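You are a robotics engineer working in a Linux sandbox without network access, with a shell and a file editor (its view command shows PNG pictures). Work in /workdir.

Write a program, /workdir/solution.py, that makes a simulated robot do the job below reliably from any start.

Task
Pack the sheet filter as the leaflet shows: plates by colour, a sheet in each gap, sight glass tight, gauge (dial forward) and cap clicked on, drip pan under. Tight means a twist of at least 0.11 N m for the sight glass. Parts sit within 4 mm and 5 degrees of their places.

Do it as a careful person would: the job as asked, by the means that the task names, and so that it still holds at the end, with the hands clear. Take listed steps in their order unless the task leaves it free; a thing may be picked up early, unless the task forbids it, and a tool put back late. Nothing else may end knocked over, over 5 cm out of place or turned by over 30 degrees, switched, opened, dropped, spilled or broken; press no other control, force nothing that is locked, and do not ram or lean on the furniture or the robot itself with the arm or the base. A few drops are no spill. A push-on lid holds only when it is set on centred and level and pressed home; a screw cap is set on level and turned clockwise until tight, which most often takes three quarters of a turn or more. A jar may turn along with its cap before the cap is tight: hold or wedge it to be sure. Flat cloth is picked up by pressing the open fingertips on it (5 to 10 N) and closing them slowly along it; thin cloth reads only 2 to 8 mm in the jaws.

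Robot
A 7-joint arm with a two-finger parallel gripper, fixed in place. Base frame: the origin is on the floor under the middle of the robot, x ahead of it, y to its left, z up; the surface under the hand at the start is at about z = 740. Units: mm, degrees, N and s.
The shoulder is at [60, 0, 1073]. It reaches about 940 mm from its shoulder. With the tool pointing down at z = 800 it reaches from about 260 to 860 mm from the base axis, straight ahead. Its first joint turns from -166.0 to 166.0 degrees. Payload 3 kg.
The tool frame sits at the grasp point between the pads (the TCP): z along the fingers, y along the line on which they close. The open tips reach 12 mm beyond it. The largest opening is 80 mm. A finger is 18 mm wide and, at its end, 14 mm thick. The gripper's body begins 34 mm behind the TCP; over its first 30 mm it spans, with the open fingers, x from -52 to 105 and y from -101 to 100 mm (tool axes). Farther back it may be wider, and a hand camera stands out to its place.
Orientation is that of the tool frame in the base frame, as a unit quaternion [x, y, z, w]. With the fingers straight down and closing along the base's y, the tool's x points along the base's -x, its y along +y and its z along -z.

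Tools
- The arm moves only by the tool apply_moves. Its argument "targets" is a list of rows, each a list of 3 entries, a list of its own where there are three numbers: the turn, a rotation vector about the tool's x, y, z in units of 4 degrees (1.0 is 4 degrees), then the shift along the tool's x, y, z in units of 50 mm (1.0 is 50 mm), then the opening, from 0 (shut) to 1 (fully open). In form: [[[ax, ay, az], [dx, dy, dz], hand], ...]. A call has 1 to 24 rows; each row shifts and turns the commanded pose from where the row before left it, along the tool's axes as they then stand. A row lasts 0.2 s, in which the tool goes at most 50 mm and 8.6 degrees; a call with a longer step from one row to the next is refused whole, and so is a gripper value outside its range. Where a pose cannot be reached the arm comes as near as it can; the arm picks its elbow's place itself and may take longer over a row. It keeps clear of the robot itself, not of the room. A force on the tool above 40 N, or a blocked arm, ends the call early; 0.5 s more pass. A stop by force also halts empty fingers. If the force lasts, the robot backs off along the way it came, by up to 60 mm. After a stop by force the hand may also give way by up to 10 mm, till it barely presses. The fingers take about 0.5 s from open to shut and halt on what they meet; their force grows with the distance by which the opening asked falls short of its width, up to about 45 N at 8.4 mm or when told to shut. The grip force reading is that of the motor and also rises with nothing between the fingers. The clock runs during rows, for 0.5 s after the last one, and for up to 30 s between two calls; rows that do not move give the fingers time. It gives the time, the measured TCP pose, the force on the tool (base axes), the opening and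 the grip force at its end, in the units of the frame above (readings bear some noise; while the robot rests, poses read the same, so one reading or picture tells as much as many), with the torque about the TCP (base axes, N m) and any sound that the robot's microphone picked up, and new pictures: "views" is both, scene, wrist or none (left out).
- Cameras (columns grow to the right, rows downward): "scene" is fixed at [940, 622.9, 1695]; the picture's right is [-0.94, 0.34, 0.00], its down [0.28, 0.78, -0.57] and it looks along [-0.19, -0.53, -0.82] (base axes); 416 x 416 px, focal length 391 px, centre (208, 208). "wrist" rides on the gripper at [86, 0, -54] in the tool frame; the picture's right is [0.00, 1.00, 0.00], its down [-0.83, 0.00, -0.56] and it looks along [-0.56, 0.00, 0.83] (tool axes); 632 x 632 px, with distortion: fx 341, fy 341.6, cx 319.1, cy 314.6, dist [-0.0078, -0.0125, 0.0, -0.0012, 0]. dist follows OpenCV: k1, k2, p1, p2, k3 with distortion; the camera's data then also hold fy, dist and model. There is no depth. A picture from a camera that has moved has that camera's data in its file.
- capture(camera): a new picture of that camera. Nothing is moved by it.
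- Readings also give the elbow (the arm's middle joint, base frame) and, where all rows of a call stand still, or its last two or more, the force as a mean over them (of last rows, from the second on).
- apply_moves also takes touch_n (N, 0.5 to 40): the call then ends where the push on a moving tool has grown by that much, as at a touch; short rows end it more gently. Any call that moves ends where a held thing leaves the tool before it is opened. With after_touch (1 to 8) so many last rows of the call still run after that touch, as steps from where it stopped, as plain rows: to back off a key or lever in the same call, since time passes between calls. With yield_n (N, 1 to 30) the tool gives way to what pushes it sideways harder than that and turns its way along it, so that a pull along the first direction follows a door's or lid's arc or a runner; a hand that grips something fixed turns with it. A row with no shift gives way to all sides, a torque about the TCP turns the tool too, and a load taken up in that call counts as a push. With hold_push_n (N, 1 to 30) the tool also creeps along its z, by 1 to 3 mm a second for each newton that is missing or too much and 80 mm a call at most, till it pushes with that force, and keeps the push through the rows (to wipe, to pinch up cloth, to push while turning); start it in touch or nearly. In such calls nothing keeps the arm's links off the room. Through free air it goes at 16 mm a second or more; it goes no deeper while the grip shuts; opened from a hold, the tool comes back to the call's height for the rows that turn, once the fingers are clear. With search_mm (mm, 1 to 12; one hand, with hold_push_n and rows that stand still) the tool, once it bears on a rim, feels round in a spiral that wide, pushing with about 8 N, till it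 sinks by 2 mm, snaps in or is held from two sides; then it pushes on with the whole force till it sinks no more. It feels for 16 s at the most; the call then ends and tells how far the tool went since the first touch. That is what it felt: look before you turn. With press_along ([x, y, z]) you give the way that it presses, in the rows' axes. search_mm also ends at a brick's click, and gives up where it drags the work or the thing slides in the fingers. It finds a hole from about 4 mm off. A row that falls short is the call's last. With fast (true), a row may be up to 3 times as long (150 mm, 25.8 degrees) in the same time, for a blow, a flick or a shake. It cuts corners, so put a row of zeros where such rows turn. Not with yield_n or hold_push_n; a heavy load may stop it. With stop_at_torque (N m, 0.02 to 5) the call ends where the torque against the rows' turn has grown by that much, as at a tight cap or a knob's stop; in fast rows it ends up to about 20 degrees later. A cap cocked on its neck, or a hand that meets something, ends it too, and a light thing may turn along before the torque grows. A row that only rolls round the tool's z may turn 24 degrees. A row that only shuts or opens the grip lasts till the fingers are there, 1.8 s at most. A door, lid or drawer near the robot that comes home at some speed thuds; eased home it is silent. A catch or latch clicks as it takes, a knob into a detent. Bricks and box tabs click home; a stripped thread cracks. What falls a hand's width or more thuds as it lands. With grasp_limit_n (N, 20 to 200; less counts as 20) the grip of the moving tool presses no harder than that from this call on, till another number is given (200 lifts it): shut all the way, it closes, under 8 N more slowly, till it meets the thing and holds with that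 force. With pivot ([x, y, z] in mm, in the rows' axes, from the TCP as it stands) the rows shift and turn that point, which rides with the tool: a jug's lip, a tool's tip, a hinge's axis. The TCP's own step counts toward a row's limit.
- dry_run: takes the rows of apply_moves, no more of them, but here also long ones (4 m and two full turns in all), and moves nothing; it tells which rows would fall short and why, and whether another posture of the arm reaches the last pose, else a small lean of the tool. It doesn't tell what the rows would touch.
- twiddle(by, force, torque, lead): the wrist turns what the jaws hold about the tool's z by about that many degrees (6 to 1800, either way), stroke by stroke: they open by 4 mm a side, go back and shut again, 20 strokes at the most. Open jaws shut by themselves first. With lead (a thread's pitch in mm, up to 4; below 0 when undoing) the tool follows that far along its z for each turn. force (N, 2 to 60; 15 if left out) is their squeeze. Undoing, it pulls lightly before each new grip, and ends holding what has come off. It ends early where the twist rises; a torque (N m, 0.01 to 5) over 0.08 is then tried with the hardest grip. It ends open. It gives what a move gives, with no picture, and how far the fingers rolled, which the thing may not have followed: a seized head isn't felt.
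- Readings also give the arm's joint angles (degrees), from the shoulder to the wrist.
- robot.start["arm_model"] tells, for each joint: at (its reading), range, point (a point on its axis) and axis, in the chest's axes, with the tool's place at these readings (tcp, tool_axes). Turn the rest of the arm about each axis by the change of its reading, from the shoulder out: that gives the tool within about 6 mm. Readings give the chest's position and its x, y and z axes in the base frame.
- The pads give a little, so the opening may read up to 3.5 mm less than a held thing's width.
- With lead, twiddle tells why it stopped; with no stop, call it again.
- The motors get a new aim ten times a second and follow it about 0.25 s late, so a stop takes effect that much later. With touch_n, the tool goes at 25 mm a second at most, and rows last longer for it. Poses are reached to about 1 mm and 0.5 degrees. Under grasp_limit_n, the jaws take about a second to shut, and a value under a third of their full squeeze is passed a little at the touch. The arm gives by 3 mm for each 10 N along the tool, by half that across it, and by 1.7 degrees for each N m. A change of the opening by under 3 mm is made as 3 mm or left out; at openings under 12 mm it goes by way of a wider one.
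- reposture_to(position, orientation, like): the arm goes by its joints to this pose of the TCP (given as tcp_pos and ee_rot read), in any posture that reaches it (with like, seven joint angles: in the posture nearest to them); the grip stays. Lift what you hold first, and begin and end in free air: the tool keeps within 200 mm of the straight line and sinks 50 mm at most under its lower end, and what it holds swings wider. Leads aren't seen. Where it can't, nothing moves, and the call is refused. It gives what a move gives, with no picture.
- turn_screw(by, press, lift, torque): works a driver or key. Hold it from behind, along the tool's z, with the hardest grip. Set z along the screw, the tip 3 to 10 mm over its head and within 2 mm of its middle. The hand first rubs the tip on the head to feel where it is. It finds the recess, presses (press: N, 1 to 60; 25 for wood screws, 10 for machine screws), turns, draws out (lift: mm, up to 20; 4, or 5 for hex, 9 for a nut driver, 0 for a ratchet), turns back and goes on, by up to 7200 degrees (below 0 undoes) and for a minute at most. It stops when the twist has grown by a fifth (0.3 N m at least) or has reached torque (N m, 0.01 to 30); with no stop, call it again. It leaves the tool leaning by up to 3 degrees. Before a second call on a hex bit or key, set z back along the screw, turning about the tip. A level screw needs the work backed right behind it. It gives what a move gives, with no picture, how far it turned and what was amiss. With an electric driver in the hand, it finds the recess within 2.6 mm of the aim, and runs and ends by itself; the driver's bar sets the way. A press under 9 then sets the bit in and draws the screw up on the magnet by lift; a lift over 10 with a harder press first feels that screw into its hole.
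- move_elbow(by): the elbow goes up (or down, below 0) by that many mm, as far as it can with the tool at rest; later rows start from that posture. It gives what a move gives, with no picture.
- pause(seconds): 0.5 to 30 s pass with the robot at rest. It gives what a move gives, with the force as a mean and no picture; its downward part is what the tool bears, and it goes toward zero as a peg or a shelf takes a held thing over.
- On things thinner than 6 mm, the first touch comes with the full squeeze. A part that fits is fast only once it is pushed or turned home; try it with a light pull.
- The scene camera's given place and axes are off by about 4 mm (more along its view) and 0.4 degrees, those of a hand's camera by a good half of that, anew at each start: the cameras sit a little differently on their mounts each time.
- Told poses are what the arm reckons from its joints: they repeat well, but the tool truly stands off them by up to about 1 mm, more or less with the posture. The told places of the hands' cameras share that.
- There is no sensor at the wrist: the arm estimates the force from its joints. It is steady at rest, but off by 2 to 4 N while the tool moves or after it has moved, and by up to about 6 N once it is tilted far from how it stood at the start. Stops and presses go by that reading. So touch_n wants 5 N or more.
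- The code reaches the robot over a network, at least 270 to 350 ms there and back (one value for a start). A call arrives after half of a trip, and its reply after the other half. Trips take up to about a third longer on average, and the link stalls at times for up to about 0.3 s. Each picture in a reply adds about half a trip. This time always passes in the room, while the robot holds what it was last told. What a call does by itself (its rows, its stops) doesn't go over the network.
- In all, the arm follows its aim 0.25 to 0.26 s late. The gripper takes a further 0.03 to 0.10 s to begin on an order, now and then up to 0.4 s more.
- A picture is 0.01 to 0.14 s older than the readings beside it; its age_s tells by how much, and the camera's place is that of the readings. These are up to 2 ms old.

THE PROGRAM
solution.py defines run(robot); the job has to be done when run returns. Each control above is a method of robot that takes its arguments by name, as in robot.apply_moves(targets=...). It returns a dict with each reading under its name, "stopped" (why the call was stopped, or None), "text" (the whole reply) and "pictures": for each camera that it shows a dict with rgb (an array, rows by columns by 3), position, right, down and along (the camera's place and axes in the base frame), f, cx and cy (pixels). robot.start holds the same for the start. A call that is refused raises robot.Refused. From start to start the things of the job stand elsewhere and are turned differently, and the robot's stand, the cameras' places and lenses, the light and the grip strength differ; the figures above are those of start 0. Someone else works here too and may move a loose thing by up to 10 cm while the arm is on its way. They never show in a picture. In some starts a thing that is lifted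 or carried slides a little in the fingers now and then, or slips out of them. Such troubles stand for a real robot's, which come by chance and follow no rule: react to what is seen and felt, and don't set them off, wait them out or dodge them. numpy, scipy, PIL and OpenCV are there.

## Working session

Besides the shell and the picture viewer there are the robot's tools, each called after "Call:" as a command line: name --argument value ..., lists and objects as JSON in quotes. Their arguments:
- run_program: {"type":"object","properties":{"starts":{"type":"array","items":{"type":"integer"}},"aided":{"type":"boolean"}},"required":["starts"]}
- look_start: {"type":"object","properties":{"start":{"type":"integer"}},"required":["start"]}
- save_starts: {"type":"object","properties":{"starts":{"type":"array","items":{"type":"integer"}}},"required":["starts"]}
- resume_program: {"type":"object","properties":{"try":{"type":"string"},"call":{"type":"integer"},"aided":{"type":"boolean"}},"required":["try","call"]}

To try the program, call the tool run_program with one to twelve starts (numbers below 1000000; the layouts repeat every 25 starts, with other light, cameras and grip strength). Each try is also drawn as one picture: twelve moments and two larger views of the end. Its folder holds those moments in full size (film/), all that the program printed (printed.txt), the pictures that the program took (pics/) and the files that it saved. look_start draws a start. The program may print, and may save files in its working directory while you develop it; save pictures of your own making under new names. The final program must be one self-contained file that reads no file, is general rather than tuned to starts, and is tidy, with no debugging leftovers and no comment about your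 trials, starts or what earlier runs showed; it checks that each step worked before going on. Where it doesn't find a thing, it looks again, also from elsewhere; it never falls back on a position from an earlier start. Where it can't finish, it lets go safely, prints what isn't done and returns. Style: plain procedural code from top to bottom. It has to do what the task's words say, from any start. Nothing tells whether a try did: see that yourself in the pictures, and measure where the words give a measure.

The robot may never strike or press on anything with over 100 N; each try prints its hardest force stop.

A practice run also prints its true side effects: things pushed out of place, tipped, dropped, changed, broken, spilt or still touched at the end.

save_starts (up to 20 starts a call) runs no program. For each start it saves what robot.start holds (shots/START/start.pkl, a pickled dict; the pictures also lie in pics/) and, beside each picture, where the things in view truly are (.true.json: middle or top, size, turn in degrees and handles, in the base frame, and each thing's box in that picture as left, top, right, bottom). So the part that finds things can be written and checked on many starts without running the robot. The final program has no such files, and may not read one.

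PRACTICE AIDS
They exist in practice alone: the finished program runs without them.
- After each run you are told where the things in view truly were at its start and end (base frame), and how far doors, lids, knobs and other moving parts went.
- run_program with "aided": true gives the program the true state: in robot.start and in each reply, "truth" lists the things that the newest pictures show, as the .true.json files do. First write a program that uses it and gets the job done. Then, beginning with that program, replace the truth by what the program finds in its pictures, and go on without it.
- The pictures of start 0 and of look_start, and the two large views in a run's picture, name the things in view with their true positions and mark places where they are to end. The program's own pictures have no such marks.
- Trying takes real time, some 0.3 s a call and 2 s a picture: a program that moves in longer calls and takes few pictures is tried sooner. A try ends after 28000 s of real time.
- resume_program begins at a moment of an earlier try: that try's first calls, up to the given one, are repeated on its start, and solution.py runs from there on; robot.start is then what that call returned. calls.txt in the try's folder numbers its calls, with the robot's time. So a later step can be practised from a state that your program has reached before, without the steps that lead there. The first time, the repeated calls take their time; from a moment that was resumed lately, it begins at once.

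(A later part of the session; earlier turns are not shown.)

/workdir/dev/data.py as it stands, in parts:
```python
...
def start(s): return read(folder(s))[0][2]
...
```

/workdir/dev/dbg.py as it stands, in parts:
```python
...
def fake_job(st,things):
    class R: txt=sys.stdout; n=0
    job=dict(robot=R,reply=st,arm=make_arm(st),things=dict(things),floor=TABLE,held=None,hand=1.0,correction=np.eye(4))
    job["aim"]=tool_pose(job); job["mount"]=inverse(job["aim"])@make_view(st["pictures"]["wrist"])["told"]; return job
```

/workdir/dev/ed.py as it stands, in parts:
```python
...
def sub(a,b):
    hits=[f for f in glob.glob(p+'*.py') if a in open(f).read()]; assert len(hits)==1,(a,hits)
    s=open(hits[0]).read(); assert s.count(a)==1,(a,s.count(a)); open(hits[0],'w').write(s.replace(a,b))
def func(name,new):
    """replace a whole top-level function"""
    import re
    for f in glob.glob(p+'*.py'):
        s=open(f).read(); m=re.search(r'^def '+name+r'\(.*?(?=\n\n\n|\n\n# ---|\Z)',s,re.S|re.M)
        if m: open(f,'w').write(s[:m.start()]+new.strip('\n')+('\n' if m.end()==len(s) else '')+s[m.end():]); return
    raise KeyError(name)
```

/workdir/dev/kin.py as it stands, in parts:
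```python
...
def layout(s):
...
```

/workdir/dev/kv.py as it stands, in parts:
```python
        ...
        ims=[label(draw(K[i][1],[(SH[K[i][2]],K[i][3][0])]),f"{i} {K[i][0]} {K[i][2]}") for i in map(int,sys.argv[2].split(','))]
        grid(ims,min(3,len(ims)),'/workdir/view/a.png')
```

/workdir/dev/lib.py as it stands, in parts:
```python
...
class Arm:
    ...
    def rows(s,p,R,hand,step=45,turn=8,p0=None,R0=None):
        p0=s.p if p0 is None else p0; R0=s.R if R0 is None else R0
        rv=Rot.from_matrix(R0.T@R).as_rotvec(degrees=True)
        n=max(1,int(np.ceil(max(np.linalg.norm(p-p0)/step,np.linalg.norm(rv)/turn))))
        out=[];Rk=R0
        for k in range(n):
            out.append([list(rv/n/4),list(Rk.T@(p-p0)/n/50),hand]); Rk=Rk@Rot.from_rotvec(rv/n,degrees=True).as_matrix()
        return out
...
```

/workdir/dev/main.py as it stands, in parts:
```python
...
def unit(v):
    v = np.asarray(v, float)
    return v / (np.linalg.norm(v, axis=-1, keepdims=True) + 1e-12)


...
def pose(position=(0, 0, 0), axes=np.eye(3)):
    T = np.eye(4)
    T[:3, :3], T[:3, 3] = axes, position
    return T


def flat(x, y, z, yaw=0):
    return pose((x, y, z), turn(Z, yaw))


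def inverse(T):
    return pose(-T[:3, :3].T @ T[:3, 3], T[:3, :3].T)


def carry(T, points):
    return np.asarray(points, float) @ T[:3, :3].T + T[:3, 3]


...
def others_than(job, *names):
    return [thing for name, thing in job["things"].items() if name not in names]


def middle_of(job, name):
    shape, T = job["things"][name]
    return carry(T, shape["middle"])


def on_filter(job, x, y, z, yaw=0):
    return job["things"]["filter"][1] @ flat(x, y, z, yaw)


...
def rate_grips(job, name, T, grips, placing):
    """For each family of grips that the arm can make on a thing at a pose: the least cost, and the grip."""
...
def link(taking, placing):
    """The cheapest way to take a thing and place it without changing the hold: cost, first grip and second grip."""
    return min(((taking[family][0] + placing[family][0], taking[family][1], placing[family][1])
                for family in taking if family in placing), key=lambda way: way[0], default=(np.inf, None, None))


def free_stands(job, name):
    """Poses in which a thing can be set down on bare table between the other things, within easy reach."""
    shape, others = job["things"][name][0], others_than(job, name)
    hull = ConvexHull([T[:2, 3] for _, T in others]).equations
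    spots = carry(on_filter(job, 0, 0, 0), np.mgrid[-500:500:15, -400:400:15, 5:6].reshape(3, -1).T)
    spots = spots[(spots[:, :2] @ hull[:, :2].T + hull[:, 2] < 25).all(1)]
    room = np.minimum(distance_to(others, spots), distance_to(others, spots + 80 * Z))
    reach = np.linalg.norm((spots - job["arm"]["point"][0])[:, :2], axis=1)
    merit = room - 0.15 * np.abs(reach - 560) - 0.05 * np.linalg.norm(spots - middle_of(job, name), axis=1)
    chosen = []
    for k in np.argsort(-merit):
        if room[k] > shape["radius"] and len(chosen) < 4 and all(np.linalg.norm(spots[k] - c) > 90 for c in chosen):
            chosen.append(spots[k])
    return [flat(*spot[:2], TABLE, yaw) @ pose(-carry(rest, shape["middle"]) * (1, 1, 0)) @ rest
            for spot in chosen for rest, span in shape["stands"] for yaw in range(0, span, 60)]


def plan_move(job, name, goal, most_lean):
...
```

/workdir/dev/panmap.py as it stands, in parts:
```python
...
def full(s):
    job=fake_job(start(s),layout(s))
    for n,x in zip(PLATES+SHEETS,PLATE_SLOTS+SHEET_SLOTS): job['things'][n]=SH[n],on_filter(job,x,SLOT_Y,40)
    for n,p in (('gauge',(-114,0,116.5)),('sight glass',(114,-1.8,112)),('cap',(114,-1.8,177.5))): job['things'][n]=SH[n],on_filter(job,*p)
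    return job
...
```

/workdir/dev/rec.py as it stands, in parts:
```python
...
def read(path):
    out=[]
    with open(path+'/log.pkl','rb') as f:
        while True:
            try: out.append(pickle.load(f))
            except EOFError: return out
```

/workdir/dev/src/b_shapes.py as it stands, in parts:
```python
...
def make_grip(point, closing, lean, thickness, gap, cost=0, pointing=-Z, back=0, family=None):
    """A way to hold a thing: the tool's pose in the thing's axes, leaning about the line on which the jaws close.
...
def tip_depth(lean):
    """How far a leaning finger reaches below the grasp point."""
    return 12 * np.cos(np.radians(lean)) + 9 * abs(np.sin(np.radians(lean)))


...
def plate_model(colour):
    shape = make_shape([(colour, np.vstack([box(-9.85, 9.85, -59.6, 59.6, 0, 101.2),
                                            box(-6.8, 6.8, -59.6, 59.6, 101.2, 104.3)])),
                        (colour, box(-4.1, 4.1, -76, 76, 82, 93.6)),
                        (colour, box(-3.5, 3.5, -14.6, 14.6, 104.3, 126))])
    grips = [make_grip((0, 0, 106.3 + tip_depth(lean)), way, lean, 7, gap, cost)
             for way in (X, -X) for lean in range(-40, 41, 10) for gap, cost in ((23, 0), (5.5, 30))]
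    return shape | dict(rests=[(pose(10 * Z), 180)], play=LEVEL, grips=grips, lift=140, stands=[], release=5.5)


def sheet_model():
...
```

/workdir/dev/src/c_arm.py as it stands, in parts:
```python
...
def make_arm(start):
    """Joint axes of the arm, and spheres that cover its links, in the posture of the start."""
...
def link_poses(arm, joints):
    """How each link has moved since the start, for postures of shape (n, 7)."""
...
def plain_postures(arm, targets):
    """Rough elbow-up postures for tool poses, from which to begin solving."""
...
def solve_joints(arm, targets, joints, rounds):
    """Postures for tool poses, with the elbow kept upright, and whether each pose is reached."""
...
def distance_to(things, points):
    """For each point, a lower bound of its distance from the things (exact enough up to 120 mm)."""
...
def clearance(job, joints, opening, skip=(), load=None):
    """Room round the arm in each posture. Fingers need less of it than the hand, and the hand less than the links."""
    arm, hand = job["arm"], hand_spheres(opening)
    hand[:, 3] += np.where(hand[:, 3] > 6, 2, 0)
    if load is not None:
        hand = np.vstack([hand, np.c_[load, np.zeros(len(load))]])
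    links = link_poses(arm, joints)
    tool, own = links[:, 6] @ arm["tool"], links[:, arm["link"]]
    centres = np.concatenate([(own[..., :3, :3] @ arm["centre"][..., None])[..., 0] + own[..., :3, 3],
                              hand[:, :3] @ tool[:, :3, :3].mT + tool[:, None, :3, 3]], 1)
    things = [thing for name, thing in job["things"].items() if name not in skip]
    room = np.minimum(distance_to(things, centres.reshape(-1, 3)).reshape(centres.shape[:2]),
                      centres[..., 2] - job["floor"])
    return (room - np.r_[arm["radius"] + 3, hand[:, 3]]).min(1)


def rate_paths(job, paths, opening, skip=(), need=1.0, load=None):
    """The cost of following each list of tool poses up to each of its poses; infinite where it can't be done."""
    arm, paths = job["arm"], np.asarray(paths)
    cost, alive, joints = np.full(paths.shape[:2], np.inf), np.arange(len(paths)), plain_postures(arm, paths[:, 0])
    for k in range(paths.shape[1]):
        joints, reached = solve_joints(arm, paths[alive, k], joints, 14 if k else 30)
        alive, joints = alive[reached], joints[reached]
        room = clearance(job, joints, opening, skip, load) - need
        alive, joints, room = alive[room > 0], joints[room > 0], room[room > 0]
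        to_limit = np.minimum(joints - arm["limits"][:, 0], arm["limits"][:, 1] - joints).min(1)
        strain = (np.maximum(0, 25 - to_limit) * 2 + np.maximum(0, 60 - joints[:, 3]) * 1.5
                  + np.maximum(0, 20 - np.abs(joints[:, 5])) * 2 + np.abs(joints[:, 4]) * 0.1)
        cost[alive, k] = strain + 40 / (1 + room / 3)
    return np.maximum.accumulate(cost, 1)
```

```bash
cd /workdir/dev; cat src/f_fitting.py src/g_search.py; cat kin.sh kin.py why.py ed.py sm.py lg.sh build.sh
```

```text
# ---------------------------------------------------------------- fitting models to pictures

def sample(image, pixels):
    spots = pixels.reshape(len(pixels), -1, 2).astype(np.float32)
    values = [cv2.remap(image, spots[k:k + 30000], None, cv2.INTER_LINEAR, borderMode=cv2.BORDER_REPLICATE)
              for k in range(0, len(spots), 30000)]
    return np.concatenate(values).reshape(pixels.shape[:-1] + image.shape[2:])


def hidden(shape, T, points, eye):
    """Which points the thing hides from the eye."""
    points, eye = carry(inverse(T), points), carry(inverse(T), eye)
    covered = np.zeros(len(points), bool)
    sight = unit(points - eye)
    near = np.flatnonzero(np.linalg.norm(np.cross(shape["middle"] - eye, sight), axis=1) < shape["radius"])
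    for faces in shape["faces"] if len(near) else ():
        here = points[near] @ faces[:, :3].T + faces[:, 3] + 0.3
        there = faces[:, :3] @ eye + faces[:, 3] + 0.3
        share = here / (here - there + 1e-12)
        enters = np.where(here > there, share, 0).max(1)
        leaves = np.where(here < there, share, 1).min(1)
        covered[near] |= np.maximum(enters, 0) < np.minimum(leaves, 1)
    return covered


def in_sight(view, points, things):
    pixels = project(view, points)
    seen = ((pixels > 5) & (pixels < view["size"] - 6)).all(1) & (carry(inverse(view["eye"]), points)[:, 2] > 15)
    for shape, T in [*view["blind"], *things]:
        seen[seen] = ~hidden(shape, T, points[seen], view["eye"][:3, 3])
    return seen


def outline(view, shape, T, others):
    """Points and directions of the thing's edges that the picture should show."""
    sight = unit(carry(inverse(T), view["eye"][:3, 3]) - shape["at"])
    f1, f2 = (sight * shape["n1"]).sum(1), (sight * shape["n2"]).sum(1)
    sharp = (shape["n1"] * shape["n2"]).sum(1) < 0.9
    picked = np.flatnonzero((f1 * f2 < 0) | (sharp & (np.minimum(f1, f2) > 0.12)))
    picked = picked[in_sight(view, carry(T, shape["at"][picked]), [(shape, T), *others])]
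    return carry(T, shape["at"][picked]), shape["along"][picked] @ T[:3, :3].T


def find_edges(view, points, along, reach):
    """For each point: the way to the nearest edge in pixels, its weight, and pixels gained per mm of shift."""
    pixels = project(view, points)
    tangent = unit(project(view, points + along) - pixels)
    normal = tangent[:, ::-1] * (1, -1)
    steps = np.arange(-reach - 1.5, reach + 1.51, 0.5)
    line = pixels[:, None] + steps[:, None] * normal[:, None]
    profile = sum(sample(view["image"], line + s * tangent[:, None]) for s in (-1.5, 0, 1.5)) / 3
    slope = np.linalg.norm(profile[:, 2:] - profile[:, :-2], axis=2)
    left, middle, right, steps = slope[:, :-2], slope[:, 1:-1], slope[:, 2:], steps[2:-2]
    merit = np.where((middle >= left) & (middle > right), np.sqrt(middle) * np.exp(-(steps / reach) ** 2), 0)
    best = np.arange(len(pixels)), merit.argmax(1)
    a, b, c = left[best], middle[best], right[best]
    offset = steps[best[1]] + 0.25 * np.clip((a - c) / np.minimum(a - 2 * b + c, -1e-6), -2, 2)
    weight = np.where(merit[best] > 0, np.clip((b - 2.5) / 10, 0, 1), 0)
    gain = np.stack([((project(view, points + 0.1 * e) - pixels) * normal).sum(1) * 10 for e in np.eye(3)], 1)
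    return offset, weight, gain


def refine(views, shape, T, others, play, reaches=(6, 4, 3, 2, 2), axes=np.eye(3), camera_play=(0,) * 6):
    """Fits a pose to the pictures. Gives it, and the share of its edges that were found in place.

    play tells how far the thing may shift along and turn about the given axes, camera_play the same
    for the camera on its mount."""
    scale = np.r_[play, camera_play] * np.tile(np.repeat([1, np.pi / 180], 3), 2)
    total, share = np.zeros(12), 0.0
    for reach in reaches:
        middle, rows = carry(T, shape["middle"]), []
        for view in views:
            points, along = outline(view, shape, T, others)
            if len(points):
                offset, weight, gain = find_edges(view, points, along, reach)
                eye = view["eye"]
                rows.append(np.c_[gain @ axes, np.cross(points - middle, gain) @ axes, -gain @ eye[:3, :3],
                                  -np.cross(points - eye[:3, 3], gain) @ eye[:3, :3], offset, weight])
        if sum(map(len, rows)) < 12:
            return T, 0.0
        rows = np.vstack(rows)
        rates, offset, weight, step = rows[:, :12] * scale, rows[:, 12], rows[:, 13], np.zeros(12)
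        for _ in range(5):
            trust = weight / (1 + ((offset - rates @ step) / (0.3 * reach)) ** 2)
            step = np.linalg.solve(rates.T * trust @ rates + 4 * np.eye(12), rates.T * trust @ offset - 4 * total)
        share = (weight * (np.abs(offset - rates @ step) < 1.2)).mean()
        total, step = total + step, step * scale
        swing = Rotation.from_rotvec(axes @ step[3:6]).as_matrix()
        T = pose(middle + axes @ step[:3], swing) @ pose(-middle) @ T
        for view in views:
            view["eye"] = view["eye"] @ pose(step[6:9], Rotation.from_rotvec(step[9:]).as_matrix())
    return T, share


# ---------------------------------------------------------------- searching pictures

def ramp(values, low, high):
    return np.clip((values - low) / (high - low), 0, 1)


def colour_maps(image):
    """How much each pixel looks like each colour. Hues and brightness are counted from those of the table's wood."""
    r, g, b = np.moveaxis(np.log(image + 3), 2, 0)
    wood = (np.abs(g - r + 0.35) < 0.25) & (np.abs(b - g + 0.35) < 0.27) & (r > 4.1)
    wood[len(image) * 2 // 3:] = False
    green, blue, light = [tone - (np.median(tone[wood]) if wood.mean() > 0.05 else usual)
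                          for tone, usual in ((g - r, -0.28), (b - g, -0.33), (g, 4.9))]
    maps = dict(green=ramp(green, 0.26, 0.38) * ramp(blue, 0.42, 0.3),
                red=ramp(green, -0.03, -0.18) * ramp(blue - green, 0.25, 0.4),
                blue=ramp(blue, 0.36, 0.48) * ramp(green, 0.25, 0.4),
                grey=ramp(green + blue, 0.1, 0.28) * ramp(green, 0.45, 0.33) * ramp(light, -1.2, -0.7)
                * ramp(blue, -0.06, 0.04),
                yellow=ramp(green - blue, 0.15, 0.35) * ramp(light, -0.1, 0.2),
                brass=ramp(green - blue, 0.12, 0.35),
                pale=ramp(green, -0.02, 0.07) * ramp(green - blue, 0.0, 0.1) * ramp(light, -0.4, -0.1),
                brown=ramp(green, 0.0, -0.15) * ramp(light, -0.2, -0.6))
    maps["wood"] = 1 - np.maximum.reduce([maps[c] for c in ("green", "blue", "grey", "pale")])
    maps["white"] = maps["grey"] * ramp(light, -0.45, -0.1)
    maps["black"] = (ramp(light - 0.45 * maps["grey"], -0.55, -0.9)
                     * (1 - np.maximum.reduce([maps[c] for c in ("green", "red", "blue")])))
    return np.array([maps[colour] for colour in COLOURS], np.float32)


def edge_maps(image):
    """For twelve directions, how clearly an edge runs that way at or near each pixel."""
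    dy, dx = np.gradient(image, axis=(0, 1))
    c, s = (dx * dx - dy * dy).sum(2), (2 * dx * dy).sum(2)
    square = np.hypot(c, s) + 1e-6
    strength = ramp(np.sqrt(square), 2.5, 9)
    agreement = [-(c * np.cos(t) + s * np.sin(t)) / square for t in np.arange(12) * np.pi / 6]
    return np.array([cv2.blur(cv2.dilate(np.float32(strength * ramp(a, 0.6, 0.93)), np.ones((3, 3))), (3, 3))
                     for a in agreement])


def prepare(view, things):
    """Adds to a view what a search needs: its maps, and which pixels show neither the hand nor a known thing."""
    if "colours" not in view:
        view.update(colours=colour_maps(view["image"]), edges=edge_maps(view["image"]))
    free = view["free"] = np.zeros((view["size"],) * 2, np.uint8)
    free[1:-1, 1:-1] = 1
    for shape, T in [*view["blind"], *things]:
        for _, corners in shape["solids"]:
            pixels = project(view, carry(T, np.vstack(corners[:, None] + corners) / 2))
            cv2.fillConvexPoly(free, cv2.convexHull(pixels.astype(np.int32)), 0)


def read_maps(view, maps, layer, pixels, counted):
    """The mean of the maps' values at the counted pixels that are free, and the share of them that is free."""
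    column, row = np.moveaxis(np.clip(pixels + 0.5, 0, view["size"] - 1).astype(int), -1, 0)
    free = counted & (view["free"][row, column] > 0)
    return (view[maps][layer, row, column] * free).sum(1) / (free.sum(1) + 0.1), free.sum(1) / (counted.sum(1) + 0.1)


def agreed(values, weights):
    """A mean over views that is high only if none of them speaks against it, and enough of them show the thing."""
    total = np.sum(weights, 0)
    mean = np.exp((np.log(np.add(values, 0.1)) * weights).sum(0) / (total + 1e-6)) - 0.1
    return mean * ramp(total / min(len(weights), 2), 0.1, 0.7)


def rate_poses(views, shape, axes, places, rough=False):
    """How well colours and edges in the pictures agree with the thing, turned by axes, at each of the places."""
    values, weights = [], []
    picked = np.linspace(0, len(shape["spots"]) - 1, 40 if rough else 150).astype(int)
    spots, normals = shape["spots"][picked] @ axes.T, shape["normals"][picked] @ axes.T
    colours = shape["colours"][picked]
    beside = colours == COLOURS.index("wood")
    at, along, n1, n2 = [shape[key][:700] @ axes.T for key in ("at", "along", "n1", "n2")]
    for view in views:
        sight = unit(view["eye"][:3, 3] - places - axes @ shape["middle"])
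        pixels, facing = project(view, places[:, None] + spots), sight @ normals.T > 0.15
        value, weight = read_maps(view, "colours", colours, pixels, facing & ~beside)
        if beside.any():
            bare, share = read_maps(view, "colours", colours, pixels, facing & beside)
            value *= 1 - (1 - bare) * ramp(share, 0, 0.3)
        if not rough:
            f1, f2 = sight @ n1.T, sight @ n2.T
            shown = (f1 * f2 < 0) | (((n1 * n2).sum(1) < 0.9) & (np.minimum(f1, f2) > 0.12))
            some = np.flatnonzero(shown.mean(0) > 0.15)[:90]
            pixels = project(view, places[:, None] + at[some])
            run = project(view, places[:, None] + at[some] + along[some]) - pixels
            layer = np.round(np.arctan2(run[..., 1], run[..., 0]) * 12 / np.pi).astype(int) % 12
            value *= 0.3 + 0.7 * read_maps(view, "edges", layer, pixels, shown[:, some])[0]
        values.append(value)
        weights.append(weight)
    return agreed(values, weights)


def colour_share(views, shape, T, others):
    """How much of the thing's surface in sight has the right colour."""
    points, normals, values, weights = carry(T, shape["spots"]), shape["normals"] @ T[:3, :3].T, [], []
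    own = shape["colours"] != COLOURS.index("wood")
    for view in views:
        if "colours" not in view:
            prepare(view, [])
        facing = (unit(view["eye"][:3, 3] - points) * normals).sum(1) > 0.15
        facing &= ~hidden(shape, T, points, view["eye"][:3, 3])
        seen = facing & in_sight(view, points, others)
        column, row = np.round(project(view, points[seen])).astype(int).T
        values.append(view["colours"][shape["colours"][seen], row, column].sum() / (seen.sum() + 0.1))
        weights.append((seen & own).sum() / ((facing & own).sum() + 0.1))
    return agreed(values, weights)


def propose(views, shape, centre, reach, others, count):
    """The likeliest poses of a thing that lies in one of its rests, turned any way, within reach of a point."""
    for view in views:
        prepare(view, [(other, T) for other, T in others if "holder" not in other])
    step = np.clip(shape["radius"] / 14, 5, 14)
    grid = np.mgrid[-reach:reach:step, -reach:reach:step, :1].reshape(3, -1).T
    grid = grid[np.linalg.norm(grid, axis=1) < reach] + (centre[0], centre[1], TABLE)
    probes = np.mgrid[-1:2, -1:2, :1].reshape(3, -1).T * shape["radius"] * 0.3
    found = []
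    for rest, span in shape["rests"]:
        middle = carry(rest, shape["middle"])
        pixels = [project(view, grid[:, None] + middle[2] * Z + probes) for view in views]
        tint = agreed(*zip(*[read_maps(view, "colours", shape["colours"][0], at, np.ones(at.shape[:2], bool))
                             for view, at in zip(views, pixels)]))
        likely = grid[np.argsort(-tint)[:min(2500, (tint > 0.05).sum())]]
        for yaw in np.arange(0, span, np.degrees(1.5 * step / shape["radius"])) if len(likely) else ():
            T = flat(0, 0, 0, yaw) @ pose(-middle * (1, 1, 0)) @ rest
            places = likely[np.argsort(-rate_poses(views, shape, T[:3, :3], likely + T[:3, 3], rough=True))[:120]]
            rating = rate_poses(views, shape, T[:3, :3], places + T[:3, 3])
            found += [(rating[k], pose(places[k]) @ T) for k in np.argsort(-rating)[:count]]
    kept = []
    for rating, T in sorted(found, key=lambda pair: -pair[0]):
        marks = carry(T, shape["at"][:12])
        if len(kept) < count and all(np.linalg.norm(marks - other, axis=1).max() > 2.5 * step for _, other in kept):
            kept.append((T, marks))
    return [T for T, _ in kept]


def fit(views, shape, T, others, play=None):
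    """Refines a pose. Gives how well the thing then fits the pictures, and the pose."""
    reaches = (10, 7, 4, 3, 2) if shape["radius"] > 120 else (7, 5, 3, 2, 2)
    T, share = refine(views, shape, T, others, play or shape["play"], reaches)
    return share * colour_share(views, shape, T, others), T


def search(views, shape, centre, reach, others, count=10):
    """How well the thing fits the pictures at the best of its likely poses, and that pose."""
    found = [fit(views, shape, T, others) for T in propose(views, shape, centre, reach, others, count)]
    step = np.clip(shape["radius"] / 16, 2.5, 9)
    for hops in ([s * shape["pitch"] * X for s in (-1, 1) if "pitch" in shape], step * np.array(ways_round(60))):
        rating, T = max(found, key=lambda pair: pair[0], default=(0.0, None))
        found += [fit(views, shape, pose(flat(0, 0, 0, yaw_of(T))[:3, :3] @ hop) @ T, others)
                  for hop in hops if rating > 0.1]
    return max(found, key=lambda pair: pair[0], default=(0.0, None))
#!/bin/bash
cd /workdir; dev/build.sh; OMP_NUM_THREADS=1 OPENBLAS_NUM_THREADS=1 python3 dev/kin.py "$@" | sed -E 's/Stopped: .*Not done.*\./STOP/; s/there is //g; s/sight //g; s/TROUBLE/T/g'
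"""Kinematic rehearsal of the whole job on the 25 layouts, with perfect sight"""
import sys,io,time,os; sys.path.insert(0,'/workdir/dev')
from ov import *
import main as M
FO=pickle.load(open('/workdir/dev/found.pkl','rb'))
def layout(s):
    f=f'/workdir/dev/surveys/{s}.pkl'; d=FO[s]
    if os.path.exists(f): th={k:(SH[k],T) for k,T in pickle.load(open(f,'rb'))[0].items()}
    else:
        th={n:(SH[n],d.get(k,lying(33*Z,20,X,90)[0])) for n,k in (('filter','filter'),('leaflet','leaflet'),('drip pan','pan'),('stave rack','rack'),('gauge','gauge'),('sight glass','glass'),('board','board'))}
        for row,k,names in ((PLATE_ROW,'plates',['plate holder']+PLATES),(SHEET_ROW,'sheets',['sheet holder']+SHEETS)):
            for n,(shape,pl) in zip(names,row['parts']): th[n]=shape,d[k]@pl@flat(0,0,0,180*(angle_between(d[k][:3,0],d['filter'][:3,0])>90))
    th.setdefault('cap',(CAP,d.get('cap',np.eye(4)))); tr=truth(s)
    for n,k in (('pressure gauge','gauge'),('sight glass','sight glass'),('vent cap','cap')):
        if n in tr:
            t=tr[n][0]; S,T=th[k]
            if t['tilt']<3: T=flat(0,0,0,t['yaw'] if k!='gauge' or abs((t['yaw']-yaw_of(T)+180)%360-180)<90 else t['yaw']+180)
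            elif abs(angle_between(T[:3,2],Z)-t['tilt'])>8: T=flat(0,0,0,t['yaw'])@pose(axes=turn(X,t['tilt'])); print('guessed',s,k)
            th[k]=S,pose(np.array(t['centre'])-carry(T,S['middle']))@T
    return th
class Refused(Exception): pass
class Fake:
    Refused=Refused
    def __init__(s,st):
        s.start=st; s.arm=make_arm(st); s.q=np.array(st['joint angles'],float); s.w=80.; s.txt=io.StringIO(); s.n=0; s.job=None; s.worst=99
        s.T=pose(st['tcp_pos'],Rotation.from_quat(st['ee_rot']).as_matrix())
    def reply(s,**k):
        s.n+=1
        return {'tcp_pos':s.T[:3,3].tolist(),'ee_rot':Rotation.from_matrix(s.T[:3,:3]).as_quat().tolist(),'grip_width':s.w,'joint angles':s.q.tolist(),'stopped':None,'heard':'snap'}|k
    def apply_moves(s,targets,**o):
        for r,d,h in targets:
            s.T=s.T@pose(np.array(d)*50,Rotation.from_rotvec(np.array(r)*4,degrees=True).as_matrix())
            q,ok=solve_joints(s.arm,s.T[None],s.q[None],14); s.q=q[0]
            if not ok[0]: print('SHORT',s.T[:3,3].round(),s.q.round(),file=s.txt)
            s.w=max(h*80,s.thick) if h==0 else h*80
        return s.reply()
    def reposture_to(s,position,orientation,like):
        s.T=pose(position,Rotation.from_quat(orientation).as_matrix()); s.q=np.array(like); return s.reply()
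    def twiddle(s,**k): s.w=40; return s.reply(stopped='torque')
def rehearse(s,th=None,first=None,verbose=False):
    th=th or layout(s); R=Fake(start(s)); R.thick=0; t=time.time(); out=[]
    def survey(job): job['things']=dict(th); job['floor']=TABLE; R.job=job
    def take_hold(job,name,grip): R.thick=grip['thickness']; return TH(job,name,grip)
    def fit_part(job,name):
        if first and name not in first:
            if name in PLATES: job['things'][name]=SH[name],on_filter(job,PLATE_SLOTS[PLATES.index(name)],0,40)
            if name in SHEETS: job['things'][name]=SH[name],on_filter(job,SHEET_SLOTS[SHEETS.index(name)],0,40)
            return
        FP(job,name)
    M.survey=survey; M.take_hold=take_hold; M.fit_part=fit_part; M.confirm=lambda *a,**k:True; M.look_in_hand=lambda job:None
    M.take_picture=lambda job:dict(eye=M.tool_pose(job)@job['mount']); M.click_on=M.screw_on=M.set_down; M.print=lambda *a,**k:print(*a,**({'file':R.txt}|k))
    M.run(R); txt=R.txt.getvalue()
    if verbose: return txt
    import re
    seen=[]
    for l in txt.split('\n'):
        m=re.match(r'plan (.*): direct (\S+) best (\S+) of (\d+)',l)
        if m and (float(m[3])>150 or m[2]!=m[3]): l=f'{m[1]} {m[2]}/{m[3]}'
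        elif l.startswith('stroke'): l=l[7:l.index(' grip')].replace(' to ','>')
        elif not l.startswith(('TROUBLE','Stopped','SHORT','room')): continue
        if l not in seen: seen.append(l)
    return f"{s}: "+'; '.join(seen)[:330]+f' ({time.time()-t:.0f}s)'
TH,FP=M.take_hold,M.fit_part
LATE=['gauge','sight glass','cap','drip pan']
def one(a): return rehearse(a[0],first=a[1])
if __name__=='__main__':
    from multiprocessing import Pool
    ss=range(25) if sys.argv[1]=='all' else map(int,sys.argv[1].split(','))
    first=LATE if 'late' in sys.argv else None
    if 'v' in sys.argv: print(rehearse(list(ss)[0],first=first,verbose=True))
    else:
        with Pool(2) as p:
            for r in p.imap(one,[(s,first) for s in ss]): print(r,flush=True)
import sys; sys.path.insert(0,'/workdir/dev')
from panmap import *
np.set_printoptions(precision=1,suppress=True,linewidth=200)
def why(job,name,T,top=3,grips=None):
    shape=job['things'][name][0]; G=grips or shape['grips']; arm=job['arm']; tools=T@np.array([g['pose'] for g in G]); tilt=np.degrees(np.arccos(np.clip(-tools[:,2,2],-1,1)))
    q,ok=solve_joints(arm,tools,plain_postures(arm,tools),30); ok&=tilt<70; ids=np.flatnonzero(ok); c=np.full(len(G),-99.)
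    op=np.array([g['opening'] for g in G])
    for o in np.unique(op[ids]): m=ids[op[ids]==o]; c[m]=clearance(job,q[m],o,(name,))
    print('  ',name,'reach',len(ids),'clear',(c>1).sum())
    for k in np.argsort(-c)[:top]:
        per={n:clearance(job|dict(things={n:t},floor=0),q[k:k+1],op[k])[0] for n,t in job['things'].items() if n!=name}; per['floor']=clearance(job|dict(things={}),q[k:k+1],op[k])[0]
        print('     ',round(c[k],1),min(per,key=per.get),'tilt',round(tilt[k]),'lean',G[k]['lean'],G[k]['pose'][:3,3].round(),'q4',round(q[k,3]))
def show(job,names):
    F=job['things']['filter'][1]; print('robot',carry(inverse(F),job['arm']['point'][1])[:2].round(),*[f"{n} {carry(inverse(F),middle_of(job,n)).round()} y{yaw_of(inverse(F)@job['things'][n][1]):.0f} z{(inverse(F)@job['things'][n][1])[:3,2]}" for n in names])
p='/workdir/dev/src/'
import glob
def sub(a,b):
    hits=[f for f in glob.glob(p+'*.py') if a in open(f).read()]; assert len(hits)==1,(a,hits)
    s=open(hits[0]).read(); assert s.count(a)==1,(a,s.count(a)); open(hits[0],'w').write(s.replace(a,b))
def func(name,new):
    """replace a whole top-level function"""
    import re
    for f in glob.glob(p+'*.py'):
        s=open(f).read(); m=re.search(r'^def '+name+r'\(.*?(?=\n\n\n|\n\n# ---|\Z)',s,re.S|re.M)
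        if m: open(f,'w').write(s[:m.start()]+new.strip('\n')+('\n' if m.end()==len(s) else '')+s[m.end():]); return
    raise KeyError(name)
"""short summary of runs: only the notable lines"""
import sys,re,glob,numpy as np
for path in sorted(glob.glob(f'/workdir/runs/{sys.argv[1]}*')):
    out=[]; cur=''
    for l in open(path+'/log.txt'):
        l=l.strip('\n')
        if l.startswith('  ['):
            if 'heard' in l and 'snap' not in l: out.append('HEARD '+cur+' '+l[l.index('heard'):][:40])
            if 'stopped' in l and not re.search('changed by as much|sank and bears|twist at the wrist',l): out.append('STOP '+cur+l[:8]+l[l.index('stopped'):][:110])
            continue
        n=[float(x) for x in re.findall(r'-?\d+\.?\d*(?:e[-+]\d+)?',re.sub(r'sheet \d|confirm\d','',l))]
        if l.startswith('plan'):
            cur=l[5:l.index(':')].replace(' plate','')
            if ' of 1 ' not in l: out.append(l)
        elif l.startswith('confirm'):
            if n[3]<0.55 or n[0]>3: out.append(f"{l[7:l.index(' moved')]} mv{n[0]} col{n[2]} sh{n[3]}")
        elif l.startswith('in hand'):
            if n[0]<0.5 or max(map(abs,n[1:4]))>2.5 or max(map(abs,n[4:]))>2: out.append('hand '+cur+' '+' '.join('%g'%x for x in n))
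        elif l.startswith('set down'):
            if n[0]>3: out.append(cur+' '+l)
        elif l.startswith('off'):
            if n[0]>2.5 or n[1]>3: out.append(cur+' '+l)
        elif l.startswith('glass touches'):
            if not 3<n[0]<7.5: out.append(l)
        elif l.startswith('stroke'): out.append(re.sub(r'\.|  ','',l))
        elif l.startswith(('TROUBLE','no snap','   refused')): out.append(l[:140])
        elif n and ' [' in l and n[0]<0.4: out.append(l[:l.index(' [')])
    print('##',path.split('/')[-1],'; '.join(out)[:int(sys.argv[2]) if len(sys.argv)>2 else 1500])
#!/bin/bash
# lg.sh run [from-pattern]
grep -v '^  \[' runs/$1/log.txt | sed -E 's/  +/ /g; s/\[ /[/g; s/ \]/]/g; s/ plate//; s/-0\.0?([] ])/0\1/g; s/\.0?([] ])/\1/g; s/ tilt 0.0$//; s/confirm/c/; s/ moved / /; s/colour /col/' | sed -n "/${2:-.}/,\$p" | cut -c1-190
#!/bin/bash
cd /workdir/dev; cat src/*.py > main.py
```

View /workdir/start0/pics/000_scene.png

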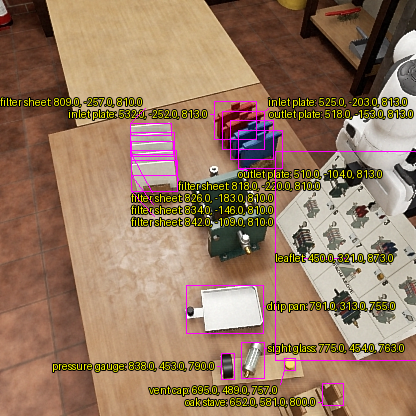

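```bash
cd /workdir/dev; cat panmap.py | head -40; cat > top.py <<'EOF'
import sys; sys.path.insert(0,'/workdir/dev')
from why import *
def draw(job,title,extra=(),sc=0.36,W=480,H=400):
    im=np.full((H,W,3),255,np.uint8); F=inverse(job['things']['filter'][1])
    px=lambda p:np.c_[W/2+p[:,0]*sc,H/2-p[:,1]*sc].astype(np.int32)
    for n,(S,T) in list(job['things'].items())+[('x',e) for e in extra]:
        col=dict(gauge=(0,0,0),cap=(0,200,255),leaflet=(200,200,200),board=(100,200,220),filter=(0,120,0),x=(255,0,255)).get(n,(0,0,220) if 'red' in n else (220,0,0) if 'blue' in n else (120,120,120))
        for _,c in S['solids']: cv2.polylines(im,[cv2.convexHull(px(carry(F@T,c)))],True,col,1)
    r=carry(F,job['arm']['point'][1])[None]; c=tuple(map(int,px(r)[0])); cv2.circle(im,c,6,(0,0,255),-1)
    for d in (400,800): cv2.circle(im,c,int(d*sc),(200,200,255),1)
    cv2.putText(im,title,(5,18),0,0.6,(0,0,0),2); cv2.rectangle(im,(0,0),(W-1,H-1),(0,0,0)); return im
def sheet(ims,n=3,f='/workdir/view/a.png'):
    while len(ims)%n: ims.append(ims[0]*0+255)
    cv2.imwrite(f,np.vstack([np.hstack(ims[k:k+n]) for k in range(0,len(ims),n)]))
if __name__=='__main__':
    sheet([draw(fake_job(int(s)),s) for s in sys.argv[1].split(',')])
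EOF
./build.sh; python3 top.py 0,7,14,8,11,2,19,23,24
```

```text
import sys; sys.path.insert(0,'/workdir/dev')
from kin import *
def full(s):
    job=fake_job(start(s),layout(s))
    for n,x in zip(PLATES+SHEETS,PLATE_SLOTS+SHEET_SLOTS): job['things'][n]=SH[n],on_filter(job,x,SLOT_Y,40)
    for n,p in (('gauge',(-114,0,116.5)),('sight glass',(114,-1.8,112)),('cap',(114,-1.8,177.5))): job['things'][n]=SH[n],on_filter(job,*p)
    return job
if __name__=='__main__':
  ys=np.arange(-270,-90,3.)
  for s in (0,11,19,22):
    for kind in ('full','empty'):
        job=full(s) if kind=='full' else fake_job(start(s),layout(s)); F=job['things']['filter'][1]; out=[]
        for x,z in ((-51,10),(51,10),(0,8),(0,19)):
            r=[]
            for lean in (-20,-10,-5,0,5,10):
                ok=np.zeros(len(ys),bool)
                for way in (X,-X):
                    P=np.array([[F@make_grip((x,y,z+tip_depth(lean)),way,lean*way[0],0,0)['pose']] for y in ys])
                    ok|=np.isfinite(rate_paths(job,P,14,('drip pan',),1.5)[:,0])
                if ok.any(): r.append(f"{lean}:{-ys[ok].min():.0f}-{-ys[ok].max():.0f}")
            out.append(f"x{x}z{z} "+' '.join(r))
        print(s,kind,' | '.join(out))Traceback (most recent call last):
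  File "/workdir/dev/top.py", line 16, in <module>
    sheet([draw(fake_job(int(s)),s) for s in sys.argv[1].split(',')])
                ~~~~~~~~^^^^^^^^
TypeError: fake_job() missing 1 required positional argument: 'things'
```

```bash
cd /workdir/dev; sed -i 's/fake_job(int(s))/fake_job(start(int(s)),layout(int(s)))/' top.py; python3 top.py 0,7,14,8,11,2,19,23,24
```

```text
(no output)
```

View /workdir/view/a.png

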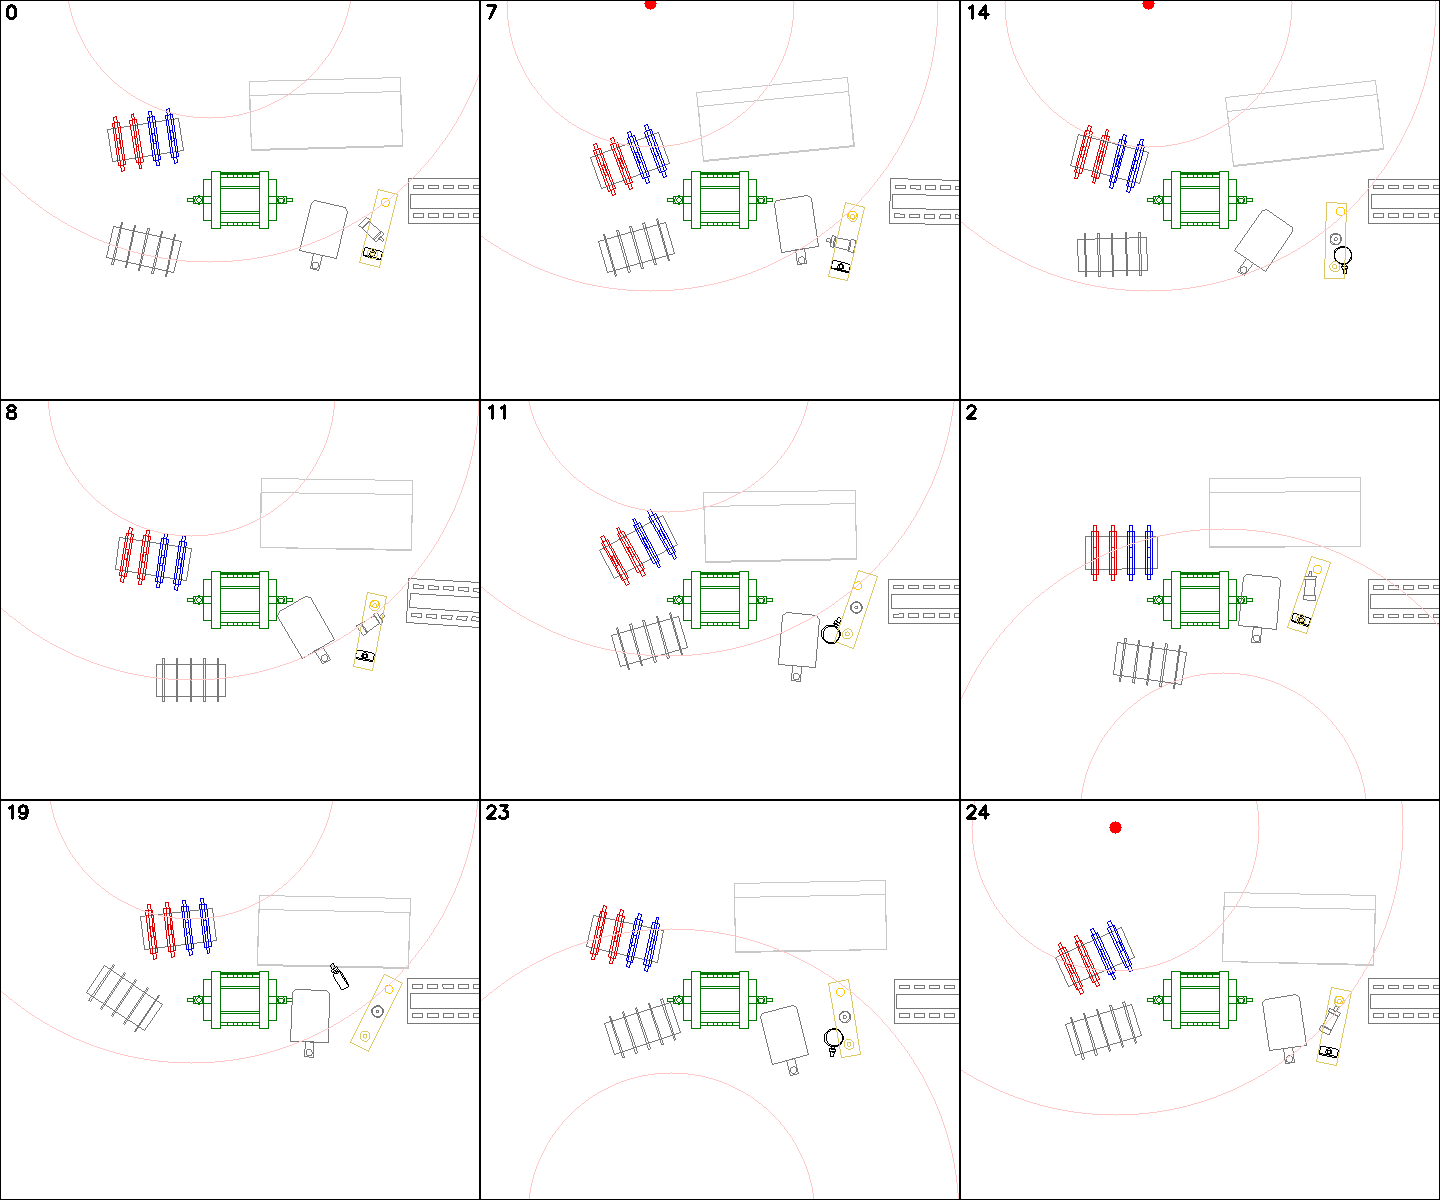

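```bash
cd /workdir/dev; cat rec.py; cat > elbow.py <<'EOF'
import sys,glob; sys.path.insert(0,'/workdir/dev')
from why import *
from rec import read
for path in sorted(glob.glob('/workdir/runs/020*')+glob.glob('/workdir/runs/022*')):
    L=read(path); arm=make_arm(L[0][2]); rows=[]
    for i,(n,k,r) in enumerate(L):
        if isinstance(r,str) or 'joint angles' not in r: continue
        q=np.array(r['joint angles']); T=pose(r['tcp_pos'],Rotation.from_quat(r['ee_rot']).as_matrix())
        m,ok=solve_joints(arm,T[None],plain_postures(arm,T[None]),30)
        e=lambda q:carry(link_poses(arm,q[None])[0,2],arm['point'][3])
        rows.append((i,n,q,m[0],np.linalg.norm(e(q)-e(m[0]))))
    d=np.array([r[4] for r in rows]); print(path[-10:],len(d),np.percentile(d,[50,90,99,100]).round())
    last=-9
    for r in rows:
        if r[4]>25 and r[0]-last>6: print('   ',r[0],r[1][:6],r[2].round(),r[3].round(),round(r[4])); last=r[0]
EOF
python3 elbow.py | cut -c1-150 | head -60
```

```text
import pickle,time
class Rec:
    def __init__(s,robot):
        s.r=robot; s.start=robot.start; s.Refused=robot.Refused; s.n=0; s.f=open('log.pkl','wb'); pickle.dump(('start',{},robot.start),s.f); s.t0=time.time(); s.txt=open('log.txt','w')
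    def __getattr__(s,name):
        def call(**kw):
            try: r=getattr(s.r,name)(**kw)
            except s.Refused as e:
                print('   refused',name,e,file=s.txt,flush=True); pickle.dump((name,kw,str(e)),s.f); raise
            s.n+=1; pickle.dump((name,kw,r),s.f); s.f.flush()
            if name!='capture':
                extra=[l for l in r['text'].split('\n') if not l.startswith(('t:','tcp_pos','ee_rot','ft_force','wrist_torque','grip_width','grasp_force','joint a','elbow','chest','joints allow'))]
                print(f"  [{s.n}] {r.get('t')} {name[:5]} n{len(kw.get('targets',[]))}",{k:v for k,v in kw.items() if k not in('targets','position','orientation','like')} or '',r.get('tcp_pos'),'F',r.get('ft_force'),'w',r.get('grip_width'),r.get('grasp_force'),'q',[round(x) for x in r.get('joint angles',[])],*extra,file=s.txt,flush=True)
            else: print(f"  [{s.n}] capture {kw['camera']}",file=s.txt,flush=True)
            return r
        return call
def read(path):
    out=[]
    with open(path+'/log.pkl','rb') as f:
        while True:
            try: out.append(pickle.load(f))
            except EOFError: return out
020_start0 147 [1. 3. 7. 8.]
020_start1 147 [2. 5. 7. 7.]
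20_start14 147 [ 2.  6. 47. 76.]
    0 start [-22. -43. -16. 145. -11.  77. -32.] [-42. -41.  -0. 145.   0.  76. -42.] 75
020_start3 295 [ 3. 11. 42. 43.]
    0 start [-31. -39. -11. 153.  -7.  65. -36.] [-42. -38.   0. 153.   0.  65. -42.] 42
    176 apply_ [ 20.  43.  31. 113.  72.  -2. -80.] [ 10.  46.  37. 120.  28.  -8. -43.] 43
020_start5 249 [ 2.  5. 52. 56.]
    205 twiddl [ 13.  25. -35. 113.  18.  48. 104.] [-14.  21.  -6. 114.   2.  47. 112.] 56
    212 repost [  4.  31. -16.  95.   6.  51.  75.] [-10.  30.  -0.  95.  -4.  51.  81.] 32
020_start9 253 [ 2.  5. 71. 77.]
    287 apply_ [ 38.  14. -17. 160.  10.  -6.  13.] [ 28.  15. -20. 156. -53.  -3.  63.] 33
    301 apply_ [  4.  13.  -8. 159. -90.  -2.  87.] [ 18.  10.  -1. 167.  14.  -9.   3.] 47
    308 repost [-21.  16.  27. 149. -44.  24.  41.] [  8.  14.  -0. 150. -29.  20.  31.] 45
022_start0 72 [ 3. 11. 26. 26.]
    16 apply_ [ 42.  73. -18.  59.  17.  -2.  56.] [ 37.  71. -14.  59. -15.  -2.  82.] 25
22_start14 9 [ 4. 75. 76. 76.]
    0 start [-22. -43. -16. 145. -11.  77. -32.] [-42. -41.  -0. 145.   0.  76. -42.] 75
022_start2 27 [ 1.  4. 10. 12.]
```

```bash
cd /workdir/dev; cat > e1.py <<'EOF'
from ed import *
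sub('''    return (room - np.r_[arm["radius"] + 3, hand[:, 3]]).min(1)''',
'''    doubt = 7 + 2 * np.maximum(0, 14 - np.abs(joints[:, 5:6]))
    return (room - np.c_[arm["radius"] + doubt, np.tile(hand[:, 3], (len(joints), 1))]).min(1)''')
sub('''    """Room round the arm in each posture. Fingers need less of it than the hand, and the hand less than the links."""''',
'''    """Room round the arm in each posture. Fingers need less of it than the hand, and the hand less than the links,
    whose places are in doubt where the wrist is nearly straight."""''')
sub('''np.maximum(0, 20 - np.abs(joints[:, 5])) * 2''','''np.maximum(0, 20 - np.abs(joints[:, 5])) * 3''')
sub('''    grips = [make_grip((0, 0, 106.3 + tip_depth(lean)), way, lean, 7, gap, cost)
             for way in (X, -X) for lean in range(-40, 41, 10) for gap, cost in ((23, 0), (5.5, 30))]
''','''    grips = [make_grip((0, 0, 106.3 + tip_depth(lean)), way, lean, 7, gap, cost)
             for way in (X, -X) for lean in range(-40, 41, 10) for gap, cost in ((23, 0), (5.5, 30))]
    grips += [make_grip((0, 0, 106.3 + tip_depth(lean)), way, lean, 29, 16, 60)
              for way in (Y, -Y) for lean in range(-30, 31, 10)]
''')
func('free_stands','''
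def free_stands(job, name):
    """Poses in which a thing can be set down on bare table between the other things, within easy reach."""
    shape, others = job["things"][name][0], others_than(job, name)
    known = [carry(T, other["corners"] * (other is not LEAFLET))[:, :2] for other, T in others]
    hull = ConvexHull(np.vstack(known + [on_filter(job, 0, PAN_ENTRY - 60, 0)[:2, 3]])).equations
    spots = carry(on_filter(job, 0, 0, 0), np.mgrid[-500:500:15, -400:400:15, 5:6].reshape(3, -1).T)
    spots = spots[(spots[:, :2] @ hull[:, :2].T + hull[:, 2] < -20).all(1)]
    room = np.minimum(distance_to(others, spots), distance_to(others, spots + 80 * Z))
    reach = np.linalg.norm((spots - job["arm"]["point"][0])[:, :2], axis=1)
    chosen = []
    for k in np.argsort(0.15 * np.abs(reach - 560) - room):
        if room[k] > shape["radius"] and len(chosen) < 6 and all(np.linalg.norm(spots[k] - c) > 90 for c in chosen):
            chosen.append(spots[k])
    return [flat(*spot[:2], TABLE, yaw) @ pose(-carry(rest, shape["middle"]) * (1, 1, 0)) @ rest
            for spot in chosen for rest, span in shape["stands"] for yaw in range(0, span, 45)]
''')
EOF
python3 e1.py; time ./kin.sh all late
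```

```text
0: gauge inf/inf; T no way to hold the gauge; STOP (3s)
1: gauge inf/284; gauge 152/152; -178>-119; -119>-60; -60>-20 (32s)
2: glass inf/195; glass inf/136; T no free way for the arm; drip pan inf/202; -178>-20 (23s)
3: glass inf/190; glass inf/130; -178>-20 (10s)
4: -178>-99; -99>-20 (3s)
5: -178>-99; -99>-20 (3s)
6: -178>-20 (3s)
7: gauge inf/inf; T no way to hold the gauge; STOP (3s)
8: glass inf/208; glass inf/136; -178>-148; -148>-119; -119>-99; -99>-40; -40>-20 (12s)
9: gauge 164/164; glass inf/126; -178>-20 (27s)
10: -178>-99; -99>-20 (3s)
11: gauge inf/inf; T no way to hold the gauge; STOP (3s)
12: -178>-134; -134>-99; -99>-65; -65>-20 (6s)
13: glass inf/189; glass inf/129; -178>-50; -50>-20 (9s)
14: gauge inf/inf; T no way to hold the gauge; STOP (3s)
15: -178>-129; -129>-65; -65>-20 (3s)
16: -178>-99; -99>-20 (3s)
17: glass inf/211; glass inf/133; -178>-104; -104>-40; -40>-20 (10s)
18: gauge inf/247; -178>-99; -99>-20 (20s)
19: gauge inf/inf; T no way to hold the gauge; STOP (90s)
20: T no free way for the arm; -178>-20 (8s)
21: glass inf/187; glass inf/127; -178>-65; -65>-20 (9s)
22: glass inf/233; glass inf/165; drip pan inf/160; T no room to move the drip pan on; STOP (16s)
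23: gauge inf/263; gauge inf/253; STOP (123s)
24: glass inf/205; glass inf/134; -178>-50; -50>-20 (9s)
real	4m11.986s
user	7m11.564s
sys	0m0.709s
```

```bash
cd /workdir/dev; cat > opt.py <<'EOF'
from why import *
def late(s):
    job=fake_job(start(s),layout(s))
    for n,x in zip(PLATES+SHEETS,PLATE_SLOTS+SHEET_SLOTS): job['things'][n]=SH[n],on_filter(job,x,SLOT_Y,40)
    return job
def ev(job,th):
    j=job|dict(things=th); S,T=th['gauge']; h=rate_grips(j,'gauge',T,S['grips'],False); t=rate_grips(j,'gauge',on_filter(j,-114,0,116.5),S['grips'],True)
    return f"{len(h)}/{min([c for c,_ in h.values()],default=np.inf):.0f}/{link(h,t)[0]:.0f}"
if __name__=='__main__':
  for s in (0,7,8,11,14,19,23):
    job=late(s); th=job['things']; out=[ev(job,th)]
    for o in ('sight glass','drip pan','leaflet','stave rack'): out.append(o[:5]+' '+ev(job,{k:v for k,v in th.items() if k!=o}))
    way=unit((job['arm']['point'][0]-middle_of(job,'gauge'))*(1,1,0))
    for d in (25,42,70):
        t2={k:(S,pose(way*d)@T if k in('board','gauge','cap','sight glass') else T) for k,(S,T) in th.items()}
        out.append(f'd{d} '+ev(job,t2)+' -g '+ev(job,{k:v for k,v in t2.items() if k!='sight glass'}))
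    print(s,' | '.join(out))
EOF
python3 opt.py
```

```text
0 0/inf/inf | sight 0/inf/inf | drip  0/inf/inf | leafl 21/90/150 | stave 0/inf/inf | d25 63/51/92 -g 64/51/92 | d42 98/40/78 -g 99/40/78 | d70 135/28/55 -g 136/26/51
7 0/inf/inf | sight 0/inf/inf | drip  0/inf/inf | leafl 8/96/169 | stave 0/inf/inf | d25 46/54/97 -g 47/54/97 | d42 87/44/83 -g 92/44/83 | d70 140/27/53 -g 150/25/51
8 57/56/99 | sight 60/56/99 | drip  66/56/99 | leafl 66/54/95 | stave 57/56/99 | d25 113/35/77 -g 127/35/77 | d42 133/28/56 -g 151/28/56 | d70 161/15/30 -g 175/14/29
11 0/inf/inf | sight 0/inf/inf | drip  0/inf/inf | leafl 0/inf/inf | stave 0/inf/inf | d25 0/inf/inf -g 0/inf/inf | d42 9/77/inf -g 9/77/inf | d70 27/43/inf -g 38/43/inf
14 0/inf/inf | sight 1/121/inf | drip  0/inf/inf | leafl 0/inf/inf | stave 0/inf/inf | d25 0/inf/inf -g 7/73/168 | d42 0/inf/inf -g 13/57/163 | d70 0/inf/inf -g 46/49/153
19 1/31/inf | sight 1/31/inf | drip  1/31/inf | leafl 7/12/inf | stave 1/31/inf | d25 0/inf/inf -g 0/inf/inf | d42 0/inf/inf -g 0/inf/inf | d70 0/inf/inf -g 0/inf/inf
23 61/41/inf | sight 108/41/inf | drip  63/41/inf | leafl 61/41/inf | stave 61/41/inf | d25 61/41/inf -g 111/41/173 | d42 29/44/inf -g 53/44/inf | d70 42/54/inf -g 75/50/inf
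```

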